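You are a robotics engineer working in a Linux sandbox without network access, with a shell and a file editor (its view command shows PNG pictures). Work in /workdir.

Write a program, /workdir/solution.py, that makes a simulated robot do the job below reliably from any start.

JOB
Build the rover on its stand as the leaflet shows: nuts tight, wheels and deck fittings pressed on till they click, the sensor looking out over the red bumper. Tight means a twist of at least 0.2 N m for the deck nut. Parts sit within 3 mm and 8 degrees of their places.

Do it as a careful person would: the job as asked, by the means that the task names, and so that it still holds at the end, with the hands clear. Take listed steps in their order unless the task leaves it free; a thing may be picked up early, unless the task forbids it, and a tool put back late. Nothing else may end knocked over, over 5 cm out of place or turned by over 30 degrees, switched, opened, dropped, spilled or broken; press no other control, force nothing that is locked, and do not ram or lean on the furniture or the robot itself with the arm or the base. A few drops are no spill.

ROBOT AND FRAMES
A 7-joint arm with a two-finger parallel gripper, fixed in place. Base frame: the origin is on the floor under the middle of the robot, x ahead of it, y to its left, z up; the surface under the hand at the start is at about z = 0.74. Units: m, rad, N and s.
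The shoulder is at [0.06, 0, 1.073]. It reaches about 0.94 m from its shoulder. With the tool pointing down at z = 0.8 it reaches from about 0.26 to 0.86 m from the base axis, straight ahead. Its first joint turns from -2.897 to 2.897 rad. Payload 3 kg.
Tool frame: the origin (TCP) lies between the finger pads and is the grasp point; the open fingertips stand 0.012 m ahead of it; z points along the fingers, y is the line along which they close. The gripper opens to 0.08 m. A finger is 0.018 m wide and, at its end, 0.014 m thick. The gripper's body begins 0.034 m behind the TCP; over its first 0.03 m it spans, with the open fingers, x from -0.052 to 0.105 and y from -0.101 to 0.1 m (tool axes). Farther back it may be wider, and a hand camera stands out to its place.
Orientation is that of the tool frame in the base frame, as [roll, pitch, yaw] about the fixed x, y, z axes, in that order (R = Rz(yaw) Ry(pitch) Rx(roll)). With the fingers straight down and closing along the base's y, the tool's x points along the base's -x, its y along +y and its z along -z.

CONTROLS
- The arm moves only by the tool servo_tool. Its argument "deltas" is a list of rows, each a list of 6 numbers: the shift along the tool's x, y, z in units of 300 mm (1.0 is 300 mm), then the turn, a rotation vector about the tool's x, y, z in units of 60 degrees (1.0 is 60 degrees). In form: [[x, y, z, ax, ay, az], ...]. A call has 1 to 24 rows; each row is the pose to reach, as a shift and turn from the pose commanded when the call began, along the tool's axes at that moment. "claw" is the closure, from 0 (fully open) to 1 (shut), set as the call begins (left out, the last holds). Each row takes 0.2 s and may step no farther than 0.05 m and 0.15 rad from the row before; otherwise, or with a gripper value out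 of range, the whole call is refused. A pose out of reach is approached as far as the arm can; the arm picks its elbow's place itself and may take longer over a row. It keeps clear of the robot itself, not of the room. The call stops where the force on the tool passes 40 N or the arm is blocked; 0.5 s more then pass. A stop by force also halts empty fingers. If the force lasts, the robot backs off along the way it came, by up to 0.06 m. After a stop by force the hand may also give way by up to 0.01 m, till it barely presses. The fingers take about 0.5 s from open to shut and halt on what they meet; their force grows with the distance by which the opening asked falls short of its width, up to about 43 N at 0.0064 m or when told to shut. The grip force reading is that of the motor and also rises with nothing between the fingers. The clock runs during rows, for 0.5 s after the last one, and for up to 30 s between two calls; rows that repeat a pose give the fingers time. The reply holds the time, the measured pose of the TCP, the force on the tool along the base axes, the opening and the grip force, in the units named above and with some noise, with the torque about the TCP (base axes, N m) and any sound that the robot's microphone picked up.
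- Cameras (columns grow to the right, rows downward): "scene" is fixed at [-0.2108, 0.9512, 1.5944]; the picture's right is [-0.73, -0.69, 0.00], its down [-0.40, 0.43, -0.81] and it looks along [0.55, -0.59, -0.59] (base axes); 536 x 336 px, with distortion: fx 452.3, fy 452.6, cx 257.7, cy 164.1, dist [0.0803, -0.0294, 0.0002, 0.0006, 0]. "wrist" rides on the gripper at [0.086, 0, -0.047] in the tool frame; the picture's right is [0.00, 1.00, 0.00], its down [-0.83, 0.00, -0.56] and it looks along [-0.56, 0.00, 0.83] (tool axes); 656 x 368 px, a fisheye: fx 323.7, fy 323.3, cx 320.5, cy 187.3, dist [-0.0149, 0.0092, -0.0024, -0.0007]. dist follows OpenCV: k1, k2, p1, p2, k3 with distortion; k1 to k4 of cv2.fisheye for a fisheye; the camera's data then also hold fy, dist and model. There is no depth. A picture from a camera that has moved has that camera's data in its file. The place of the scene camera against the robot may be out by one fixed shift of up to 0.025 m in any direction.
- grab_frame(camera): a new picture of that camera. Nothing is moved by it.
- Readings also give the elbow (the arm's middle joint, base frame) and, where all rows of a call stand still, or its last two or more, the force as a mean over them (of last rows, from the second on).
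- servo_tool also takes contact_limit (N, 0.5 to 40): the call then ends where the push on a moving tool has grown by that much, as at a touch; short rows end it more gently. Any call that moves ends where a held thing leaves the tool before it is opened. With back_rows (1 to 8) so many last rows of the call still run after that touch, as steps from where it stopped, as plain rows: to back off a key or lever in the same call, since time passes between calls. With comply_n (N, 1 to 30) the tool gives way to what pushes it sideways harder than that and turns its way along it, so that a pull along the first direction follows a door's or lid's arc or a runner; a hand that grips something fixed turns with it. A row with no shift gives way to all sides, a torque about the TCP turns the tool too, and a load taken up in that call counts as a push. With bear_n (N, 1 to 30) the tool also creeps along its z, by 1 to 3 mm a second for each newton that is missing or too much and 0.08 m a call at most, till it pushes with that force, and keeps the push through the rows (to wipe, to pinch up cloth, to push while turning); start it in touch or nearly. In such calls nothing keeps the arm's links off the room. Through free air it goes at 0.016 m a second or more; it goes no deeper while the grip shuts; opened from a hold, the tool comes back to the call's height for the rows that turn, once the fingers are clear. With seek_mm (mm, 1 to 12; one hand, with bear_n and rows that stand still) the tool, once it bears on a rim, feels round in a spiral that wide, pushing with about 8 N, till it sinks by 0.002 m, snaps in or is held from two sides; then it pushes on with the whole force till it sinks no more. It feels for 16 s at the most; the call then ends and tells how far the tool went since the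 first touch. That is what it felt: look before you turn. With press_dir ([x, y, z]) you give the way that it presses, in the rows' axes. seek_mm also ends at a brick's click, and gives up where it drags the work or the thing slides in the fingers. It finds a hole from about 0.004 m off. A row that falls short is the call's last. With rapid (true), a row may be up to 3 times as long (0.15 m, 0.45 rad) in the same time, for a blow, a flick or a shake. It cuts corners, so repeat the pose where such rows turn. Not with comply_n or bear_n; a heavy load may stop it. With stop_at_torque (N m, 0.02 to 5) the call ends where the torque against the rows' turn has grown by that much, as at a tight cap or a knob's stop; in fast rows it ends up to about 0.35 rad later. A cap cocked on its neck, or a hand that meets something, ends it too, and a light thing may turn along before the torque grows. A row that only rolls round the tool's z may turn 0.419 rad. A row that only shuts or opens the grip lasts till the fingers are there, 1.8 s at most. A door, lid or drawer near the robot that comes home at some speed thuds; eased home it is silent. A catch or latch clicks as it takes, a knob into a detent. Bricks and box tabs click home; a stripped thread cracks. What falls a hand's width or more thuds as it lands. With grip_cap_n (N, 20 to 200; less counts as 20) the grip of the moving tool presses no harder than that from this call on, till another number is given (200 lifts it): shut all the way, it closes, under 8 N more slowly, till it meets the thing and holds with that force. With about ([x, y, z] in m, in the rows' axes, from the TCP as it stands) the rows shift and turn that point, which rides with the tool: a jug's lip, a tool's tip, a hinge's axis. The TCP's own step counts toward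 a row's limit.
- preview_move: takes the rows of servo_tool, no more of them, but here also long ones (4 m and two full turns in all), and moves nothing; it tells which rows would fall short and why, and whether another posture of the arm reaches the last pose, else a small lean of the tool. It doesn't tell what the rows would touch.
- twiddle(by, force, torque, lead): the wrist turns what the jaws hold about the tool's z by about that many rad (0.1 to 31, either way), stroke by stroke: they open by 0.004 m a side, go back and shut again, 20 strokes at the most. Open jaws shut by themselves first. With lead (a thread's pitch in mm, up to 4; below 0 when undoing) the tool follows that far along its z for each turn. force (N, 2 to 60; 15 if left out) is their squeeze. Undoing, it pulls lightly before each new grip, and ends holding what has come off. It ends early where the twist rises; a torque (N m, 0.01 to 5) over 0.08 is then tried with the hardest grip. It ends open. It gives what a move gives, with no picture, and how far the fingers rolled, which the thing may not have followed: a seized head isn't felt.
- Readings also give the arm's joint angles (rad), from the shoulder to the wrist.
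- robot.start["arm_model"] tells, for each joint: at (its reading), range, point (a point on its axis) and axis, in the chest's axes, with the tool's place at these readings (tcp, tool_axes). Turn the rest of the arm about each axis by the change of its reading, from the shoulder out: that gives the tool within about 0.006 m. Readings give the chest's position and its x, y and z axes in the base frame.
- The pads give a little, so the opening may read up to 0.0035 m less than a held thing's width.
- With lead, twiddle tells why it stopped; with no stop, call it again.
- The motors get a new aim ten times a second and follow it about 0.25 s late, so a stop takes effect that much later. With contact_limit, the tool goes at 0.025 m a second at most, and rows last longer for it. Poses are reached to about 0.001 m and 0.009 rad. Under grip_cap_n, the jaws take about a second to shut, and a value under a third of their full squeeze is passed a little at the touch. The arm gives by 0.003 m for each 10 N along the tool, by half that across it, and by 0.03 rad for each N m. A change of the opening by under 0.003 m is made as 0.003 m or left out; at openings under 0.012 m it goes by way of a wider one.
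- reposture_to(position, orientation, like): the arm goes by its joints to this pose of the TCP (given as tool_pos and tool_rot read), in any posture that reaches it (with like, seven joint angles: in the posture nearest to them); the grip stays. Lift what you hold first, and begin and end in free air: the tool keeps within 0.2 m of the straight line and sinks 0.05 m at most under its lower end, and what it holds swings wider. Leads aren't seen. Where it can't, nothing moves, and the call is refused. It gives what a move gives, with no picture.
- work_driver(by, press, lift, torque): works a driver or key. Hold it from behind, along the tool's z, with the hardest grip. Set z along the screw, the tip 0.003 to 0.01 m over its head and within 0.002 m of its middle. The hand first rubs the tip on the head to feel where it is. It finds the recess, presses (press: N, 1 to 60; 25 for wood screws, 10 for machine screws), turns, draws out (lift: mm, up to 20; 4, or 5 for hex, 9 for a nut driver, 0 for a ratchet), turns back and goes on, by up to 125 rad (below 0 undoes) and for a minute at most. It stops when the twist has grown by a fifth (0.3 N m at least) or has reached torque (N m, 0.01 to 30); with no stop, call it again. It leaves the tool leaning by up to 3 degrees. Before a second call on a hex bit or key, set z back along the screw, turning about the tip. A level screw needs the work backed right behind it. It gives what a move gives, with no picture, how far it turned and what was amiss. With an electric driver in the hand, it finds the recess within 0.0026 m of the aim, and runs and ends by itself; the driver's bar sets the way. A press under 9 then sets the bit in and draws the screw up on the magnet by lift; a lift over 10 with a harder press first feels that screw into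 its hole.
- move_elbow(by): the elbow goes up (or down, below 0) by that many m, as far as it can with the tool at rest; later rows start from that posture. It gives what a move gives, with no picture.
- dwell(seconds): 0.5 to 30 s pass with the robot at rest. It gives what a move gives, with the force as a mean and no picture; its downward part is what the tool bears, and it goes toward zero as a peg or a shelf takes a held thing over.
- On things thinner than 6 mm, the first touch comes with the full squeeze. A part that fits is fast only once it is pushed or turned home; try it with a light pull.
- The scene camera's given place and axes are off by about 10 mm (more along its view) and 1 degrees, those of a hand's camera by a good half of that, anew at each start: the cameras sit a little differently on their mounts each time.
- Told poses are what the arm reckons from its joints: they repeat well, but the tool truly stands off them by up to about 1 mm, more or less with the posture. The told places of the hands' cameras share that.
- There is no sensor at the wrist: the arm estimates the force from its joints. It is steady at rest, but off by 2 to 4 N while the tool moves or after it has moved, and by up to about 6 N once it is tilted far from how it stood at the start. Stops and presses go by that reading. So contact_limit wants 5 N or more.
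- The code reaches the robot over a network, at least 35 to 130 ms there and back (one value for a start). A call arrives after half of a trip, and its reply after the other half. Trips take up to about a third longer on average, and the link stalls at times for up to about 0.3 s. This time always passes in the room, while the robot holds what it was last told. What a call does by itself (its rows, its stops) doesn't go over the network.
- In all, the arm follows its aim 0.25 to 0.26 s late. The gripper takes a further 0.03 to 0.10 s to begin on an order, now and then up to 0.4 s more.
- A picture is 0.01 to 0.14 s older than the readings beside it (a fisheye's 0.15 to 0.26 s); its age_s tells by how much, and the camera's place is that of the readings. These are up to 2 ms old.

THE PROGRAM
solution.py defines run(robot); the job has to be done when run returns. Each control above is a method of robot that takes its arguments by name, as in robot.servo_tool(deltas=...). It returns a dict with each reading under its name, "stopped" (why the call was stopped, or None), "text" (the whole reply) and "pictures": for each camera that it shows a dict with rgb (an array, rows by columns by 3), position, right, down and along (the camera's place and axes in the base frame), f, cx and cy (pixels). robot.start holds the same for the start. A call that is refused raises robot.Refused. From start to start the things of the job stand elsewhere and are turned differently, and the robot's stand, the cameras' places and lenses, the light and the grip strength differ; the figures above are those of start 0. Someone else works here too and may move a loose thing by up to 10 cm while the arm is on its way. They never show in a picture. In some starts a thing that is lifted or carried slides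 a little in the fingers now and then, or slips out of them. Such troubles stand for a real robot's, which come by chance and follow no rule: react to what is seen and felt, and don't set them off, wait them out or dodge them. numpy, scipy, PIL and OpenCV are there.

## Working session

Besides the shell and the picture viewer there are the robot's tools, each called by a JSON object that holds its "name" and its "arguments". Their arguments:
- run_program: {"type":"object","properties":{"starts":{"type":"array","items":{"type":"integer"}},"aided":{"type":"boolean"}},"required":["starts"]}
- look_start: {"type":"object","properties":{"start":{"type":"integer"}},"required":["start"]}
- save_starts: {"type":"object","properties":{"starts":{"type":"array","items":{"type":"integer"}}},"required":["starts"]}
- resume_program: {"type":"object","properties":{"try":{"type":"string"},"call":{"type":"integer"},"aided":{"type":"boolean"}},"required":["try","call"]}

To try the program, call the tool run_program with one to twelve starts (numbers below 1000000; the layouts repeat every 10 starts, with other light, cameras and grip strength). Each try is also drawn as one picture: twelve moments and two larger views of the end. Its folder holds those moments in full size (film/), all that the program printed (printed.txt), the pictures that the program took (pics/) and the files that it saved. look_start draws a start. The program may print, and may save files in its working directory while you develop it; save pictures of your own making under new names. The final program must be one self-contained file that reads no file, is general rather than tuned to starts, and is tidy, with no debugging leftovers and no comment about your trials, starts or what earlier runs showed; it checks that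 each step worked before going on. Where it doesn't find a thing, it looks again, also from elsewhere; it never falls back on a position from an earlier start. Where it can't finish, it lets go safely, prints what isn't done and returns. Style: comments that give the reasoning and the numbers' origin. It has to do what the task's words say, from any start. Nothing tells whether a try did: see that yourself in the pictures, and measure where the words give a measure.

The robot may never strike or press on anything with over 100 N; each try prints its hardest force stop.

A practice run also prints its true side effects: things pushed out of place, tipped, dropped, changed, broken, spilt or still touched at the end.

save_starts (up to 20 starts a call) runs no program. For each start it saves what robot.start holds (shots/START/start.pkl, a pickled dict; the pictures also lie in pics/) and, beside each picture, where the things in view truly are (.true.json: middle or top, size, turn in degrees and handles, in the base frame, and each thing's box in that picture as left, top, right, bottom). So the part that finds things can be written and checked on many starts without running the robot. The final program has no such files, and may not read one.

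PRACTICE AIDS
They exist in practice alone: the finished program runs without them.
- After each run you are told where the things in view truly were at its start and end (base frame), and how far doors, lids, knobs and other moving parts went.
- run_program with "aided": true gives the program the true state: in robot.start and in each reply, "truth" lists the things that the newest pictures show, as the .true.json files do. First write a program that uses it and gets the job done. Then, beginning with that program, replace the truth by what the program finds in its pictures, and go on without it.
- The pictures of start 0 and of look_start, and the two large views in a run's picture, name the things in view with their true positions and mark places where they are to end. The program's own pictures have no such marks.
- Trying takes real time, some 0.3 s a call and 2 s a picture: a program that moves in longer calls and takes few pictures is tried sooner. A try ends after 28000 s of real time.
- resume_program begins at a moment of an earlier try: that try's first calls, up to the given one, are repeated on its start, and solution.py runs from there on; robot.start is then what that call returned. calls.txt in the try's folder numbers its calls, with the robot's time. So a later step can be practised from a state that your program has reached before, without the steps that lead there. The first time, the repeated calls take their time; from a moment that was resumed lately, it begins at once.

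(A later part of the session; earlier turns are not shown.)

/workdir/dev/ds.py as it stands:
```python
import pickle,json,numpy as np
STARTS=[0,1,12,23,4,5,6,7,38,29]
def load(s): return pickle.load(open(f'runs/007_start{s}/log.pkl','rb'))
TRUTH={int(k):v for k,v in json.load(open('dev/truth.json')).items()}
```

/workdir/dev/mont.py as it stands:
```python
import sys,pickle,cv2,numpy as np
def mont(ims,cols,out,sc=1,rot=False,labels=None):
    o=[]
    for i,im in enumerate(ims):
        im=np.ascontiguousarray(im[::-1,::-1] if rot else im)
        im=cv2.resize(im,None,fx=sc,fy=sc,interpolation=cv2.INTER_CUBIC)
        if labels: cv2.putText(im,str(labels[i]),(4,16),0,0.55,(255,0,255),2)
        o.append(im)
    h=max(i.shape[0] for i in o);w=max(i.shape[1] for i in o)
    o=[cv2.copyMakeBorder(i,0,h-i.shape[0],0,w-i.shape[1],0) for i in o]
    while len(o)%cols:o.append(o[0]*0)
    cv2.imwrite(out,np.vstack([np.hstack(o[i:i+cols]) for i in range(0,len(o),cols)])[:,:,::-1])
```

```bash
cd /workdir; cat src/i_job.py src/j_job.py src/z_dev.py
```

```text
# ---------------------------------------------------------------------------
# Handling one part
# ---------------------------------------------------------------------------
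# Between the pads a part can only slide across them and swing about the closing axis.
IN_HAND = np.array([4 * MM, 0.3 * MM, 4 * MM, 0.3 * DEG, 8 * DEG, 0.3 * DEG])
TOUCH = 7  # N: just above the noise of the force reading


class Hand:
    def __init__(self, arm, scene):
        self.arm, self.scene = arm, scene
        self.grasp = self.origin = None  # how the part in the fingers was taken, and where it lay

    def take(self, part, grasp, planner):
        """Returns False, with the part untouched, if a close look calls for a new plan."""
        arm, scene, name = self.arm, self.scene, part.kind.name
        before = part.T
        part.failed.append(before @ grasp.hold)  # till it has worked
        arm.travel(before @ grasp.hold @ shift(z=-HOVER), scene.room(), grasp.opening)
        if not scene.confirm(part, [arm.picture()]):
            raise Trouble(f"the {name} is not where it was")
        tool = part.T @ grasp.hold
        distance, angle = gap(before @ grasp.hold, tool)
        if distance > 5 * MM or angle > 8 * DEG or planner.entry(tool, grasp.opening) < 0.5 * GAP:
            part.failed.pop()
            return False
        for limit in (TOUCH, TOUCH + 3):  # a single touch may be the reading's noise
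            if arm.line(tool, 0.005, contact_limit=limit) or gap(arm.T, tool)[0] < 3 * MM:
                break
        else:
            self.withdraw()
            raise Trouble(f"the fingers met something on their way round the {name}")
        error = inv(tool) @ arm.T
        arm.grip(0)
        note("gripped", name, arm.opening, grasp.width, mm(error), arm.force, "lean", lean(tool) / DEG)  #D
        if not grasp.least - 4 * MM < arm.opening < grasp.width + 2.5 * MM:
            arm.grip(grasp.opening)
            self.withdraw()
            raise Trouble(f"the {name} is not squarely in the fingers")
        # The pads centre the part and square it up; only the arm's error along them stays.
        arm.load, arm.hold = part, grasp.hold @ shift(error[0, 3], 0, error[2, 3]) @ rot_y(rotvec(error)[1])
        self.grasp, self.origin = grasp, arm.T @ inv(arm.hold)
        if not arm.rows([moved(arm.T, step) for step in grasp.exit]) and arm.reading["stopped"] or not self.holding():
            raise Trouble(f"the {name} did not come along")
        part.failed.pop()
        return True

    def holding(self):
        return self.arm.opening > self.grasp.least - 5 * MM

    def withdraw(self):
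        self.arm.line(self.arm.T @ shift(z=-HOVER))

    def release(self, spare):
        """Open by this much more than the part's width, and draw the hand back."""
        self.arm.load = None
        self.arm.grip(self.arm.opening + spare + 2 * MM)  # the opening reads up to 2 mm short
        self.withdraw()

    def check_hold(self, picture):
        """See whether the part has slid in the fingers, and if so where to."""
        arm = self.arm
        if not self.holding():
            raise Trouble(f"the {arm.load.kind.name} has slipped out")
        part = Part(arm.load.kind, arm.T @ inv(arm.hold))
        others = near(part, self.scene.bodies())
        stayed = fit(Part(part.kind, part.T), [picture], others, IN_HAND / 6, arm.T, (3, 2, 2))[0]
        slid = fit(part, [picture], others, IN_HAND, arm.T, (14, 9, 6, 4, 3, 2))[0]
        note("in hand", part.kind.name, stayed, slid, mm(inv(arm.T) @ part.T @ arm.hold), arm.opening, truly(arm.load, arm.T))  #D
        if slid > max(stayed + 0.3, 0.5) and stayed < 0.3:
            note("SLID")  #D
            arm.hold = inv(part.T) @ arm.T
            arm.load.T = part.T

    def put(self, T, steps=(0.03 * EZ, 0.008 * EZ)):
        """Set the part down at T, coming in by these steps."""
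        arm, part = self.arm, self.arm.load
        arm.travel(moved(T @ arm.hold, steps[0]), self.scene.room())
        self.check_hold(arm.picture())
        tool = T @ arm.hold
        if arm.rows([moved(tool, step) for step in steps], contact_limit=TOUCH + 3):
            arm.line(moved(tool, -0.008 * EZ), 0.003, contact_limit=TOUCH)
        note("put", part.kind.name, mm(inv(T) @ part.T))  #D
        if gap(arm.T, tool)[0] > 0.01 and T is not self.origin:
            arm.line(moved(arm.T, 0.03 * EZ))
            raise Trouble(f"something is where the {part.kind.name} was to be set down")
        arm.line(moved(arm.T, 0.7 * MM * EZ))  # so that it does not spring when it is let go
        part.T, part.vouched = T, False
        self.release(self.grasp.opening - self.grasp.width if T is self.origin else 2 * RELEASE)

    def put_back(self):
        self.put(self.origin, self.grasp.exit[::-1])

    def install(self, seat, goal):
        """Fit the part in the hand; goal is its pose on the seat, in the chassis' frame."""
        arm, scene = self.arm, self.scene
        part, chassis, name = arm.load, scene.chassis, arm.load.kind.name
        way = chassis.T[:3, :3] @ seat.way

        def tool(short):
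            return moved(chassis.T @ goal @ arm.hold, -way * short)

        def short():
            return (tool(0)[:3, 3] - arm.T[:3, 3]) @ way

        def home():
            note("   short", short() / MM, mm(inv(tool(short())) @ arm.T))  #D
            if not self.holding():
                raise Trouble(f"the {name} has slipped out")
            return "snap" in arm.heard if seat.clicks else short() < seat.loose + 2 * MM

        def bear(force, **options):
            arm.rows([arm.T] * 3, bear_n=force, press_dir=[float(v) for v in way @ arm.T[:3, :3]], **options)

        arm.travel(tool(seat.entry + 0.025), scene.room())
        picture = arm.picture()
        self.check_hold(picture)
        scene.refit_rover([picture])
        arm.heard = ""
        arm.line(tool(seat.entry + 0.006))
        arm.line(tool(-0.006), 0.003, contact_limit=10)
        # On the rim the hand feels for the hole.  Push fits take up to 30 N.
        if not home() and not seat.clicks:
            bear(12)
        if not home() and (short() > seat.entry - 3 * MM or not seat.clicks):
            bear(25 if seat.clicks else 12, seek_mm=4)
        for force in (18, 28, 38) * seat.clicks:
            if not home() and short() < seat.entry - 3 * MM:
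                arm.line(tool(-0.016), 0.002, contact_limit=force)
        done = home()
        if -arm.force @ way > 6:  # the arm gives 0.3 mm for each N
            arm.line(moved(arm.T, way * (arm.force @ way) * 0.35 * MM))
        # A part that has gone part of the way on is not pulled off again: the rover would come with it.
        if not done and short() > seat.entry - 3 * MM:
            arm.line(tool(seat.entry + 0.025))
            raise Trouble(f"the {name} did not find its seat")
        part.T, part.fitted, seat.part = chassis.T @ goal, True, part
        if name == "nut":
            self.screw(part.T[:3, 3])
        self.release(RELEASE)
        if not scene.seated(part, arm.picture(), done and seat.clicks):
            seat.part = None
            scene.parts.remove(part)
            raise Trouble(f"the {name} does not sit on its seat")
        if name == "nut":  # tightening turns the rover in its stand
            scene.refit_rover(scene.views(chassis.middle, CLOSE, (0,)))

    def screw(self, axis):
        """Run the nut down its thread (1 mm pitch, about 40 rad) and tighten it to well over 0.2 N m."""
        arm = self.arm
        arm.load = None
        arm.grip(arm.opening + 9 * MM)
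        arm.line(frame(-EZ, arm.T[:3, 0], np.r_[axis[:2], arm.T[2, 3]]))
        for round_ in range(5):  # the wrist gets about 17 rad done in a call
            risen = "torque asked" in arm.call("twiddle", by=31, force=20, torque=0.45, lead=1)["text"]
            if (risen or round_ > 2) and self.tight():
                return
        print("The twist of a nut could not be felt to rise.")

    def tight(self):
        """Try the nut with the hardest grip, slowly."""
        arm = self.arm
        arm.rows([arm.T @ rot_z(-0.14 * k) for k in range(1, 6)])
        arm.rows([arm.T @ rot_z(0.1 * k) for k in range(1, 3)])  # takes up the joint's own friction
        arm.grip(0)
        arm.rows([arm.T @ rot_z(0.015 * k) for k in range(1, 21)], stop_at_torque=0.22)
        tight = "torque grew" in arm.reading["text"]
        arm.grip(arm.opening + 9 * MM)
        return tight


# ---------------------------------------------------------------------------
# The job
# ---------------------------------------------------------------------------
class Job:
    def __init__(self, robot):
        self.arm = Arm(robot)
        self.scene = Scene(self.arm)
        self.hand = Hand(self.arm, self.scene)
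        self.steps = seats()

    def planner(self, part, bodies=None):
        scene = self.scene
        bodies = scene.bodies(part) if bodies is None else bodies
        targets = [seat for step in self.steps for seat in step if seat.kind is part.kind and not seat.part]
        spots = free_spots(part, bodies + [scene.leaflet], scene.chassis.T, scene.table)
        return Planner(self.arm, part, bodies, scene.leaflet, scene.chassis.T, targets, spots)

    def fit_directly(self, part):
        planner = self.planner(part)
        plan = planner.direct(part.T)
        if plan:
            grasp, seat, tool = plan
            goal = inv(self.scene.chassis.T) @ tool @ inv(grasp.hold)
            note("FIT", part.kind.name, part.middle, "cost", grasp.cost)  #D
            if self.hand.take(part, grasp, planner):
                self.hand.install(seat, goal)
        return bool(plan)

    def move(self, part):
        """Set the part down where, or the way up that, it is nearer to being fitted."""
        planner = self.planner(part)
        plan = planner.staged(part.T)
        if plan:
            grasp, place = plan
            note("MOVE", part.kind.name, part.middle, "cost", grasp.cost, "to", place[:3, 3], place[2, :3])  #D
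            if self.hand.take(part, grasp, planner):
                self.hand.put(place)
        return bool(plan)

    def make_room(self, part):
        """Move a loose neighbour that keeps the hand from the part."""
        scene = self.scene
        for other in sorted(near(part, scene.loose(), 0.11), key=lambda p: np.linalg.norm(p.middle - part.middle)):
            if self.planner(part, scene.bodies(part, other)).effort(part.T) < np.inf and self.move(other):
                return True
        return False

    def threatened(self, part):
        """Whether the rover, as it grows, will come to be in the way of this part."""
        scene = self.scene
        if np.linalg.norm(part.middle - scene.chassis.middle) > 0.25 or part.cleared is part.T:
            return False
        number = next(i for i, step in enumerate(self.steps) if step[0].kind is part.kind)
        now = [b for b in scene.bodies() if b not in scene.loose()]
        coming = [Body(seat.kind.shape, scene.chassis.T @ seat.T)
                  for step in self.steps[:number + 1] for seat in step if not seat.part]
        if self.planner(part, now + coming).effort(part.T) > self.planner(part, now).effort(part.T) + 3:
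            return True
        part.cleared = part.T
        return False

    def advance(self, kind):
        """Fit one part of this kind, or bring one nearer to being fitted."""
        scene = self.scene
        if not scene.loose(kind):
            scene.sweep()
        first, own = [p for p in scene.loose() if self.threatened(p)], scene.loose(kind)
        for action, parts in ((self.fit_directly, [p for p in first if p in own]), (self.move, first),
                              (self.make_room, first), (self.fit_directly, own), (self.move, own), (self.make_room, own)):
            if any(map(action, parts)):
                return
        raise Trouble(f"there is no way to take a {kind.name}" if own else f"a {kind.name} is nowhere to be seen")

    def recover(self):
        """Empty the hand, and look over the place where the trouble came."""
        arm, scene, hand = self.arm, self.scene, self.hand
        spot = apply(arm.T, [0, 0, 0 if arm.load else HOVER])
        if arm.load:
            arm.grip(0)
            if hand.holding():
                hand.put_back()
            else:
                scene.parts.remove(arm.load)
                arm.load = None
        scene.review(spot)

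    def build(self):
        if not self.scene.chassis:  #D
            self.scene.survey()
            checkpoint(self, "survey")  #D
        for step in self.steps:
            troubled = False
            for _ in range(12 + 6 * len(step)):
                if all(seat.part for seat in step):
                    break
                try:
                    if troubled:
                        self.recover()
                    troubled = False
                    self.advance(step[0].kind)
                except Trouble as trouble:
                    print(f"Trying again, because {trouble}.")
                    note("TROUBLE", trouble)  #D
                    troubled = True
                    DEV["troubles"] += 1  #D
                    assert DEV["troubles"] < 8  #D
                checkpoint(self, step[0].kind.name)  #D
            else:
                return
        self.scene.look(self.scene.chassis.middle, 0.3)


# ---- development hooks -----------------------------------------------------
import pickle, base64, zlib, traceback
np.set_printoptions(suppress=True, linewidth=200, precision=4)
SHAPES = dict(CHASSIS=CHASSIS, STAND=STAND, CRADLE=CRADLE, LEAFLET=LEAFLET)
DEV = dict(calls=0, log=[], clock=0, pics=0, troubles=0)


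LOG = open("log.txt", "a") if "mont" not in dir() and "glob" not in dir() else None


def note(*a):
    print(f"[{DEV['calls']} t{DEV['clock']:.0f} c{time.process_time():.0f}]",
          *[round(float(x), 4) if isinstance(x, (float, np.floating)) else x for x in a], file=LOG, flush=True)


def mm(T):
    return f"{np.round(T[:3, 3] / MM, 2)} {np.round(rotvec(T) / DEG, 2)}"


class Spy:
    def __init__(self, robot):
        self._r, self.start, self.Refused = robot, dict(robot.start), robot.Refused

    def __getattr__(self, name):
        def call(**k):
            DEV["calls"] += 1
            r = getattr(self._r, name)(**k)
            DEV["clock"] = r.get("clock", DEV["clock"])
            if name == "grab_frame":
                DEV["pics"] += 1
                DEV["truth"] = r.get("truth")
                arm = DEV["job"].arm
                pickle.dump(dict(data=r["pictures"], truth=r.get("truth"), state=freeze(DEV["job"])),
                            open(f"p{DEV['calls']:04d}.pkl", "wb"))
            else:
                extra = [l for l in r["text"].split("\n") if l.split(":")[0] not in (
                    "clock", "tool_pos", "tool_rot", "force", "wrist_torque", "grip_width", "grasp_force", "joint angles",
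                    "elbow", "chest position", "chest axes", "joints allow a turn about the tool's z of", "mean force")]
                o = " ".join(f"{a}={np.round(b, 3) if a != 'deltas' else len(b)}" for a, b in k.items())
                extra = [e for e in extra if not e.startswith("stops so far")]
                extra = [e.replace("the force on the tool changed by as much as was asked; the commanded pose now lies on the row's line, as far along as the tool got", "TOUCH") for e in extra]
                if extra or set(k) - {"deltas", "claw", "contact_limit", "seconds"}:
                    note("   ", name, o, "F", r["force"], "M", r["wrist_torque"], "w", r["grip_width"], extra)
            return r
        return call


def freeze(job):
    sc, arm = job.scene, job.arm
    names = {id(v): k for k, v in SHAPES.items()}
    plain = lambda o: {k: v for k, v in vars(o).items() if k not in ("shape", "kind")}
    return dict(calls=DEV["calls"], mount=arm.mount, model=DEV["model"], table=sc.table,
                reading={k: v for k, v in arm.reading.items() if k not in ("pictures", "truth")},
                leaflet=sc.leaflet and sc.leaflet.T, fixed=[(names[id(b.shape)], b.T) for b in sc.fixed],
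                parts=[(p.kind.name, plain(p)) for p in sc.parts],
                load=sc.parts.index(arm.load) if arm.load else None, hold=arm.hold,
                grasp=job.hand.grasp and vars(job.hand.grasp), origin=job.hand.origin,
                seats=[[sc.parts.index(z.part) if z.part in sc.parts else None for z in step] for step in job.steps])


def thaw(job, S):
    sc, arm = job.scene, job.arm
    DEV["calls"], arm.mount, sc.table = S["calls"], S["mount"], S["table"]
    sc.leaflet = None if S["leaflet"] is None else Body(LEAFLET, S["leaflet"])
    if S["fixed"]:
        sc.chassis = Part(ROVER, S["fixed"][0][1])
        sc.fixed = [sc.chassis] + [Body(SHAPES[n], T) for n, T in S["fixed"][1:]]
    for n, v in S["parts"]:
        p = Part(KINDS[n], v["T"])
        vars(p).update(v)
        sc.parts.append(p)
    arm.load, arm.hold = None if S["load"] is None else sc.parts[S["load"]], S["hold"]
    if S.get("grasp"):
        job.hand.grasp, job.hand.origin = Grasp(0, 0, 0, 0), S["origin"]
        vars(job.hand.grasp).update(S["grasp"])
    for step, row in zip(job.steps, S["seats"]):
        for z, i in zip(step, row):
            z.part = None if i is None else sc.parts[i]


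def checkpoint(job, what=""):
    job.arm.call("dwell", seconds=0.5)
    pickle.dump(freeze(job), open(f"s{DEV['calls']:04d}.pkl", "wb"))
    note("== CHECKPOINT", DEV["calls"], what)


def truly(body, frame=np.eye(4)):
    t = [t for t in DEV.get("truth") or [] if "centre" in t]
    if not t:
        return ""
    b = min(t, key=lambda t: np.linalg.norm(t["centre"] - body.middle))
    return f"truth {b['name']} off {np.round((body.middle - b['centre']) @ frame[:3, :3] / MM, 1)} yaw {b.get('yaw')} tilt {b.get('tilt')}"


STATE = None  #STATE
SCRIPT = None  #SCRIPT


def run(robot):
    spy = Spy(robot)
    S = STATE and pickle.loads(zlib.decompress(base64.b64decode(STATE)))
    if S:
        spy.start = {**S["reading"], **{k: v for k, v in robot.start.items()}, **S["model"]}
    DEV["model"] = {k: spy.start[k] for k in ("arm_model", "chest position", "chest axes")}
    job = DEV["job"] = Job(spy)
    if S:
        thaw(job, S)
    try:
        if SCRIPT:
            exec(SCRIPT, {**globals(), "job": job, "arm": job.arm, "scene": job.scene})
        else:
            job.build()
    except Exception:
        print(traceback.format_exc()[-600:])
        note(traceback.format_exc())
    note("end; pictures", DEV["pics"])
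```

```bash
cd /workdir; cat dev/lib.py dev/brief.sh dev/sim.py; ls runs | tail -30
```

```text
import sys,glob,pickle,json; sys.path.insert(0,'dev')
for f in sorted(glob.glob('src/[a-z]_*.py')): exec(compile(open(f).read(),f,'exec'))
from mont import mont
from ds import *
np.set_printoptions(suppress=True,linewidth=170,precision=3)
def overlay(p,bodies,others=(),sc=4,pad=15,gain=120,found=True):
    E=[Edges(p,b,[o for o in list(bodies)+list(others) if o is not b]) for b in bodies]; E=[e for e in E if len(e.points)]
    U=p.project(np.vstack([apply(b.T,b.shape.points) for b in bodies]))
    lo=np.clip(U.min(0)-pad,0,p.size-20).astype(int);hi=np.clip(U.max(0)+pad,lo+20,p.size).astype(int)
    im=np.clip(p.rgb[lo[1]:hi[1],lo[0]:hi[0]]*gain,0,255).astype(np.uint8)
    im=cv2.resize(im,None,fx=sc,fy=sc,interpolation=cv2.INTER_CUBIC)
    for e in E:
        e.search(2); r=e.misfit()
        for u,w,s,m in zip(e.pixels(),e.weight,e.strength,r):
            c=(0,255,0) if s>0.3 and abs(m)<0.7 else (255,0,255)
            cv2.circle(im,tuple((((u-lo+0.5)*sc-0.5)*4).astype(int)),5 if w>0.3 else 2,c,-1,cv2.LINE_AA,2)
    return im
class Dummy:
    class Refused(Exception): pass
def offline(path):
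    S=pickle.load(open(path,'rb')); P=S if 'state' in S else None
    if P: S=P['state']
    r=Dummy(); r.start={**S['reading'],**S['model']}
    job=Job(r); thaw(job,S); DEV['job']=job; DEV['model']=S['model']
    if P:
        DEV['truth']=P['truth']
        job.pic=Picture(P['data']['wrist'],job.arm.mount,fingers(job.arm.T,job.arm.opening))
    return job
LOG=sys.stdout
#!/bin/bash
# compact view of a log
grep -vE "CHECKPOINT" $1 | awk '{k=$0; sub(/^\[[^]]*\]/,"",k); if (k!=p) print; p=k}' | sed -E 's/np.float64//g; s/servo_tool //; s/; the commanded pose is now the measured one//; s/ +/ /g; s/\[ /[/g' | cut -c1-${2:-190}
"""logic test on a crude fake world with rendering. args: layout [p_move p_slide p_slip] ; env S=1 runs the survey"""
exec(open('dev/dry.py').read())
class Sim(Fake):
    def __init__(s,n,ps=(0,0,0)):
        Fake.__init__(s);s.C,lf,s.parts=world(n);s.fixed=[Body(CHASSIS,s.C),Body(STAND,s.C),Body(LEAFLET,lf)]+cradles(s.parts)
        s.rng=np.random.default_rng(n+int(os.environ.get('SEED',0)));s.held=None;s.ps=ps;s.seats=[z for st in seats() for z in st];s.turned=0
        s.cam=dict(START['pictures']['wrist']);P=Picture(s.cam);P.T=np.eye(4)
        u,v=np.meshgrid(np.arange(656),np.arange(368));s.rays=P.rays(np.dstack([u,v]).reshape(-1,2))
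        s.mount=inv(s.T)@P.told
        s.start['pictures']=dict(scene=s.render(START['pictures']['scene']),wrist=s.grab_frame()['pictures']['wrist'])
    def render(s,cam,rays=None):
        P=Picture(cam);h,w=cam['rgb'].shape[:2]
        rays=P.rays(np.dstack(np.meshgrid(np.arange(w),np.arange(h))).reshape(-1,2)) if rays is None else rays@P.T[:3,:3].T
        d,c,nm,o=cast(s.fixed+s.parts+fingers(s.T,s.w),P.eye,rays)
        im=(RGB[c]*(0.72+0.28*nm[:,2:])*135).reshape(h,w,3).astype(np.float32)
        return {**cam,'rgb':np.clip(cv2.GaussianBlur(im,(5,5),0.8)+s.rng.normal(0,2,im.shape),0,255).astype(np.uint8)}
    def grab_frame(s,camera=None):
        T=s.T@s.mount;s.cam.update(position=T[:3,3],right=T[:3,0],down=T[:3,1],along=T[:3,2])
        return {'pictures':{'wrist':s.render(s.cam,s.rays)},'truth':[dict(name=p.kind.name,centre=p.middle) for p in s.parts]}
    def reply(s,text='',stopped=None):
        return {'clock':s.t,'tool_pos':s.T[:3,3],'tool_rot':Rotation.from_matrix(s.T[:3,:3]).as_euler('xyz'),'joint angles':s.q,'grip_width':s.w,'stopped':stopped,'text':text,'force':[0,0,0],'wrist_torque':0}
    def dwell(s,seconds): return s.reply()
    def twiddle(s,**k): s.turned+=1;s.w=0.039;return s.reply('torque asked' if s.turned%3==0 else '')
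    def seat(s,p):
        for z in s.seats:
            if z.kind is p.kind and not z.part:
                way=s.C[:3,:3]@z.way;d=(s.C@z.T)[:3,3]-p.T[:3,3];sh=d@way;lat=d-sh*way
                if np.linalg.norm(lat)<0.012 and -0.01<sh<z.entry+0.004: return z,way,sh,lat
    def drop(s,p):
        r=s.seat(p)
        if r and r[2]<r[0].entry-0.002 and np.linalg.norm(r[3])<0.003:
            p.T=min((s.C@r[0].T@S for S in p.kind.alike),key=lambda T:gap(T,p.T)[1]);r[0].part=p;p.fitted=True;return
        R=max((R@S for R in p.kind.rests for S in p.kind.alike),key=lambda R:R[2,:3]@p.T[2,:3])
        M=(p.T[:3,:3]@R[:3,:3].T);p.T=pose([*p.middle[:2],0])@rot_z(np.arctan2(M[1,0]-M[0,1],M[0,0]+M[1,1]))@R
        if p.kind.name=='wheel' and any(np.linalg.norm(c.middle[:2]-p.middle[:2])<0.008 for c in s.fixed[3:]): p.T=moved(p.T,0.005*EZ)
    def scatter(s,p,rests,reach):
        for _ in range(500):
            T=pose([*(p.middle[:2]+s.rng.uniform(-reach,reach,2)),0])@rot_z(s.rng.uniform(0,7))@rests[s.rng.integers(len(rests))];reach*=1.01
            P=apply(T,p.shape.points)
            if min(b.distance(P).min() for b in s.fixed+s.parts if b is not p)>0.012 and 0.36<np.hypot(*T[:2,3])<0.85: p.T=T;return
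    def servo_tool(s,deltas,claw=None,contact_limit=None,bear_n=None,seek_mm=None,press_dir=None,stop_at_torque=None):
        if stop_at_torque: return s.reply('torque grew','x')
        if claw is not None:
            w=0.08*(1-claw)
            if s.held and w>s.w: s.drop(s.held);s.held=None
            elif not s.held:
                for p in s.parts:
                    P=apply(inv(s.T)@p.T,p.shape.points);P=P[(abs(P[:,0])<0.009)&(P[:,2]<0.012)&(P[:,2]>-0.007)&(abs(P[:,1])<s.w/2+0.001)]
                    if len(P) and np.ptp(P[:,1])>w:
                        w=np.ptp(P[:,1])
                        if not p.fitted: p.T=moved(p.T,-s.T[:3,1]*(P[:,1].max()+P[:,1].min())/2);s.held=p;s.rel=inv(s.T)@p.T
                        else: assert p.kind.name=='nut'
            else: w=s.w
            s.w=w
        if bear_n and s.held and (r:=s.seat(s.held)):
            z,way,sh,lat=r
            if np.linalg.norm(lat)<(seek_mm or 1)*MM:
                s.T=moved(s.T,lat+way*(sh-z.loose));s.held.T=s.T@s.rel;return s.reply('heard: snap'*z.clicks,'sank')
            return s.reply()
        o=s.T;last=np.zeros(6)
        if not 0<len(deltas)<=24: raise s.Refused('rows')
        for d in deltas:
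            d=np.array(d)*np.r_[[.3]*3,[60*DEG]*3];a,b=gap(twist(last),twist(d));last=d
            if a>0.05 or b>0.15: raise s.Refused(f'step {a} {b}')
        far=np.linalg.norm(np.array(deltas[-1][:3]))*0.3>0.1
        if far and not s.held and s.rng.random()<s.ps[0]:
            end=(o@twist(d))[:3,3];c=[p for p in s.parts if not p.fitted and p.kind.name!='wheel' and np.linalg.norm(p.middle-end)<0.08]
            if c: print('  ## moved',c[0].kind.name);s.scatter(c[0],[resting(c[0].shape,c[0].T)],0.07)
        for i,d in enumerate(deltas):
            goal=o@twist(np.array(d)*np.r_[[.3]*3,[60*DEG]*3]);T0=s.T;s.t+=0.2
            q=s.q.copy();q[2]*=0.9;q,ok=s.kin.solve([goal],q,0.0);s.q=q[0]
            if not ok[0]: s.T=s.kin.forward(q)[0][0];return s.reply('out of reach')
            for t in np.linspace(0,1,8 if contact_limit else 2)[1:]:
                s.T=blend(T0,goal,t)
                if s.held:
                    p=s.held;p.T=s.T@s.rel
                    if contact_limit and (r:=s.seat(p)):
                        z,way,sh,lat=r;inn=np.linalg.norm(lat)<0.0008
                        if sh<(z.loose if inn else z.entry-0.0005): return s.reply('heard: snap'*int(z.clicks and inn),'touch')
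                    elif contact_limit and goal[2,3]<T0[2,3] and apply(p.T,p.shape.points)[:,2].min()<TABLE_Z-0.0005: return s.reply('','touch')
            if s.held and far and i==len(deltas)//2:
                if s.rng.random()<s.ps[1]: s.rel=shift(s.rng.normal(0,.003),0,s.rng.uniform(0,.003))@rot_y(s.rng.normal(0,.07))@s.rel;print('  ## slid')
                elif s.rng.random()<s.ps[2]:
                    p=s.held;s.held=None;s.w=0;print('  ## slipped',p.kind.name);s.scatter(p,p.kind.rests,0.05);return s.reply('heard: thud','left the tool')
            c=Room([b for b in s.fixed+s.parts if b is not s.held],None).clearance(s.T,s.w+0.002)
            if c==0 and not s.turned%3: print('  ## HAND COLLIDES',s.T[:3,3])
        s.t+=0.6
        return s.reply()
time.sleep=lambda t:None
def checkpoint(*a):pass
n=int(sys.argv[1]);sim=Sim(n,[float(a) for a in sys.argv[2:]] or (0,0,0))
class Spy2:
    def __getattr__(s,k):
        f=getattr(sim,k)
        if k!='grab_frame': return f
        def g(**a): r=f();DEV['truth']=r['truth'];DEV['clock']=sim.t;return r
        return g
job=Job(Spy2()) if os.environ.get('S') else make(n,Job,Spy2())
DEV['troubles']=-100
job.build()
print('RESULT',n,sum(bool(z.part) for z in sim.seats),'of 18')
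002_start1
003_start0
005_start0
006_start0
007_start0
007_start1
007_start12
007_start23
007_start29
007_start38
007_start4
007_start5
007_start6
007_start7
008_start5
009_start0
009_start1
009_start2
009_start3
009_start4
010_start0
011_start0
012_start0
013_start0
014_start0
015_start100
015_start103
015_start105
015_start107
015_start109
```

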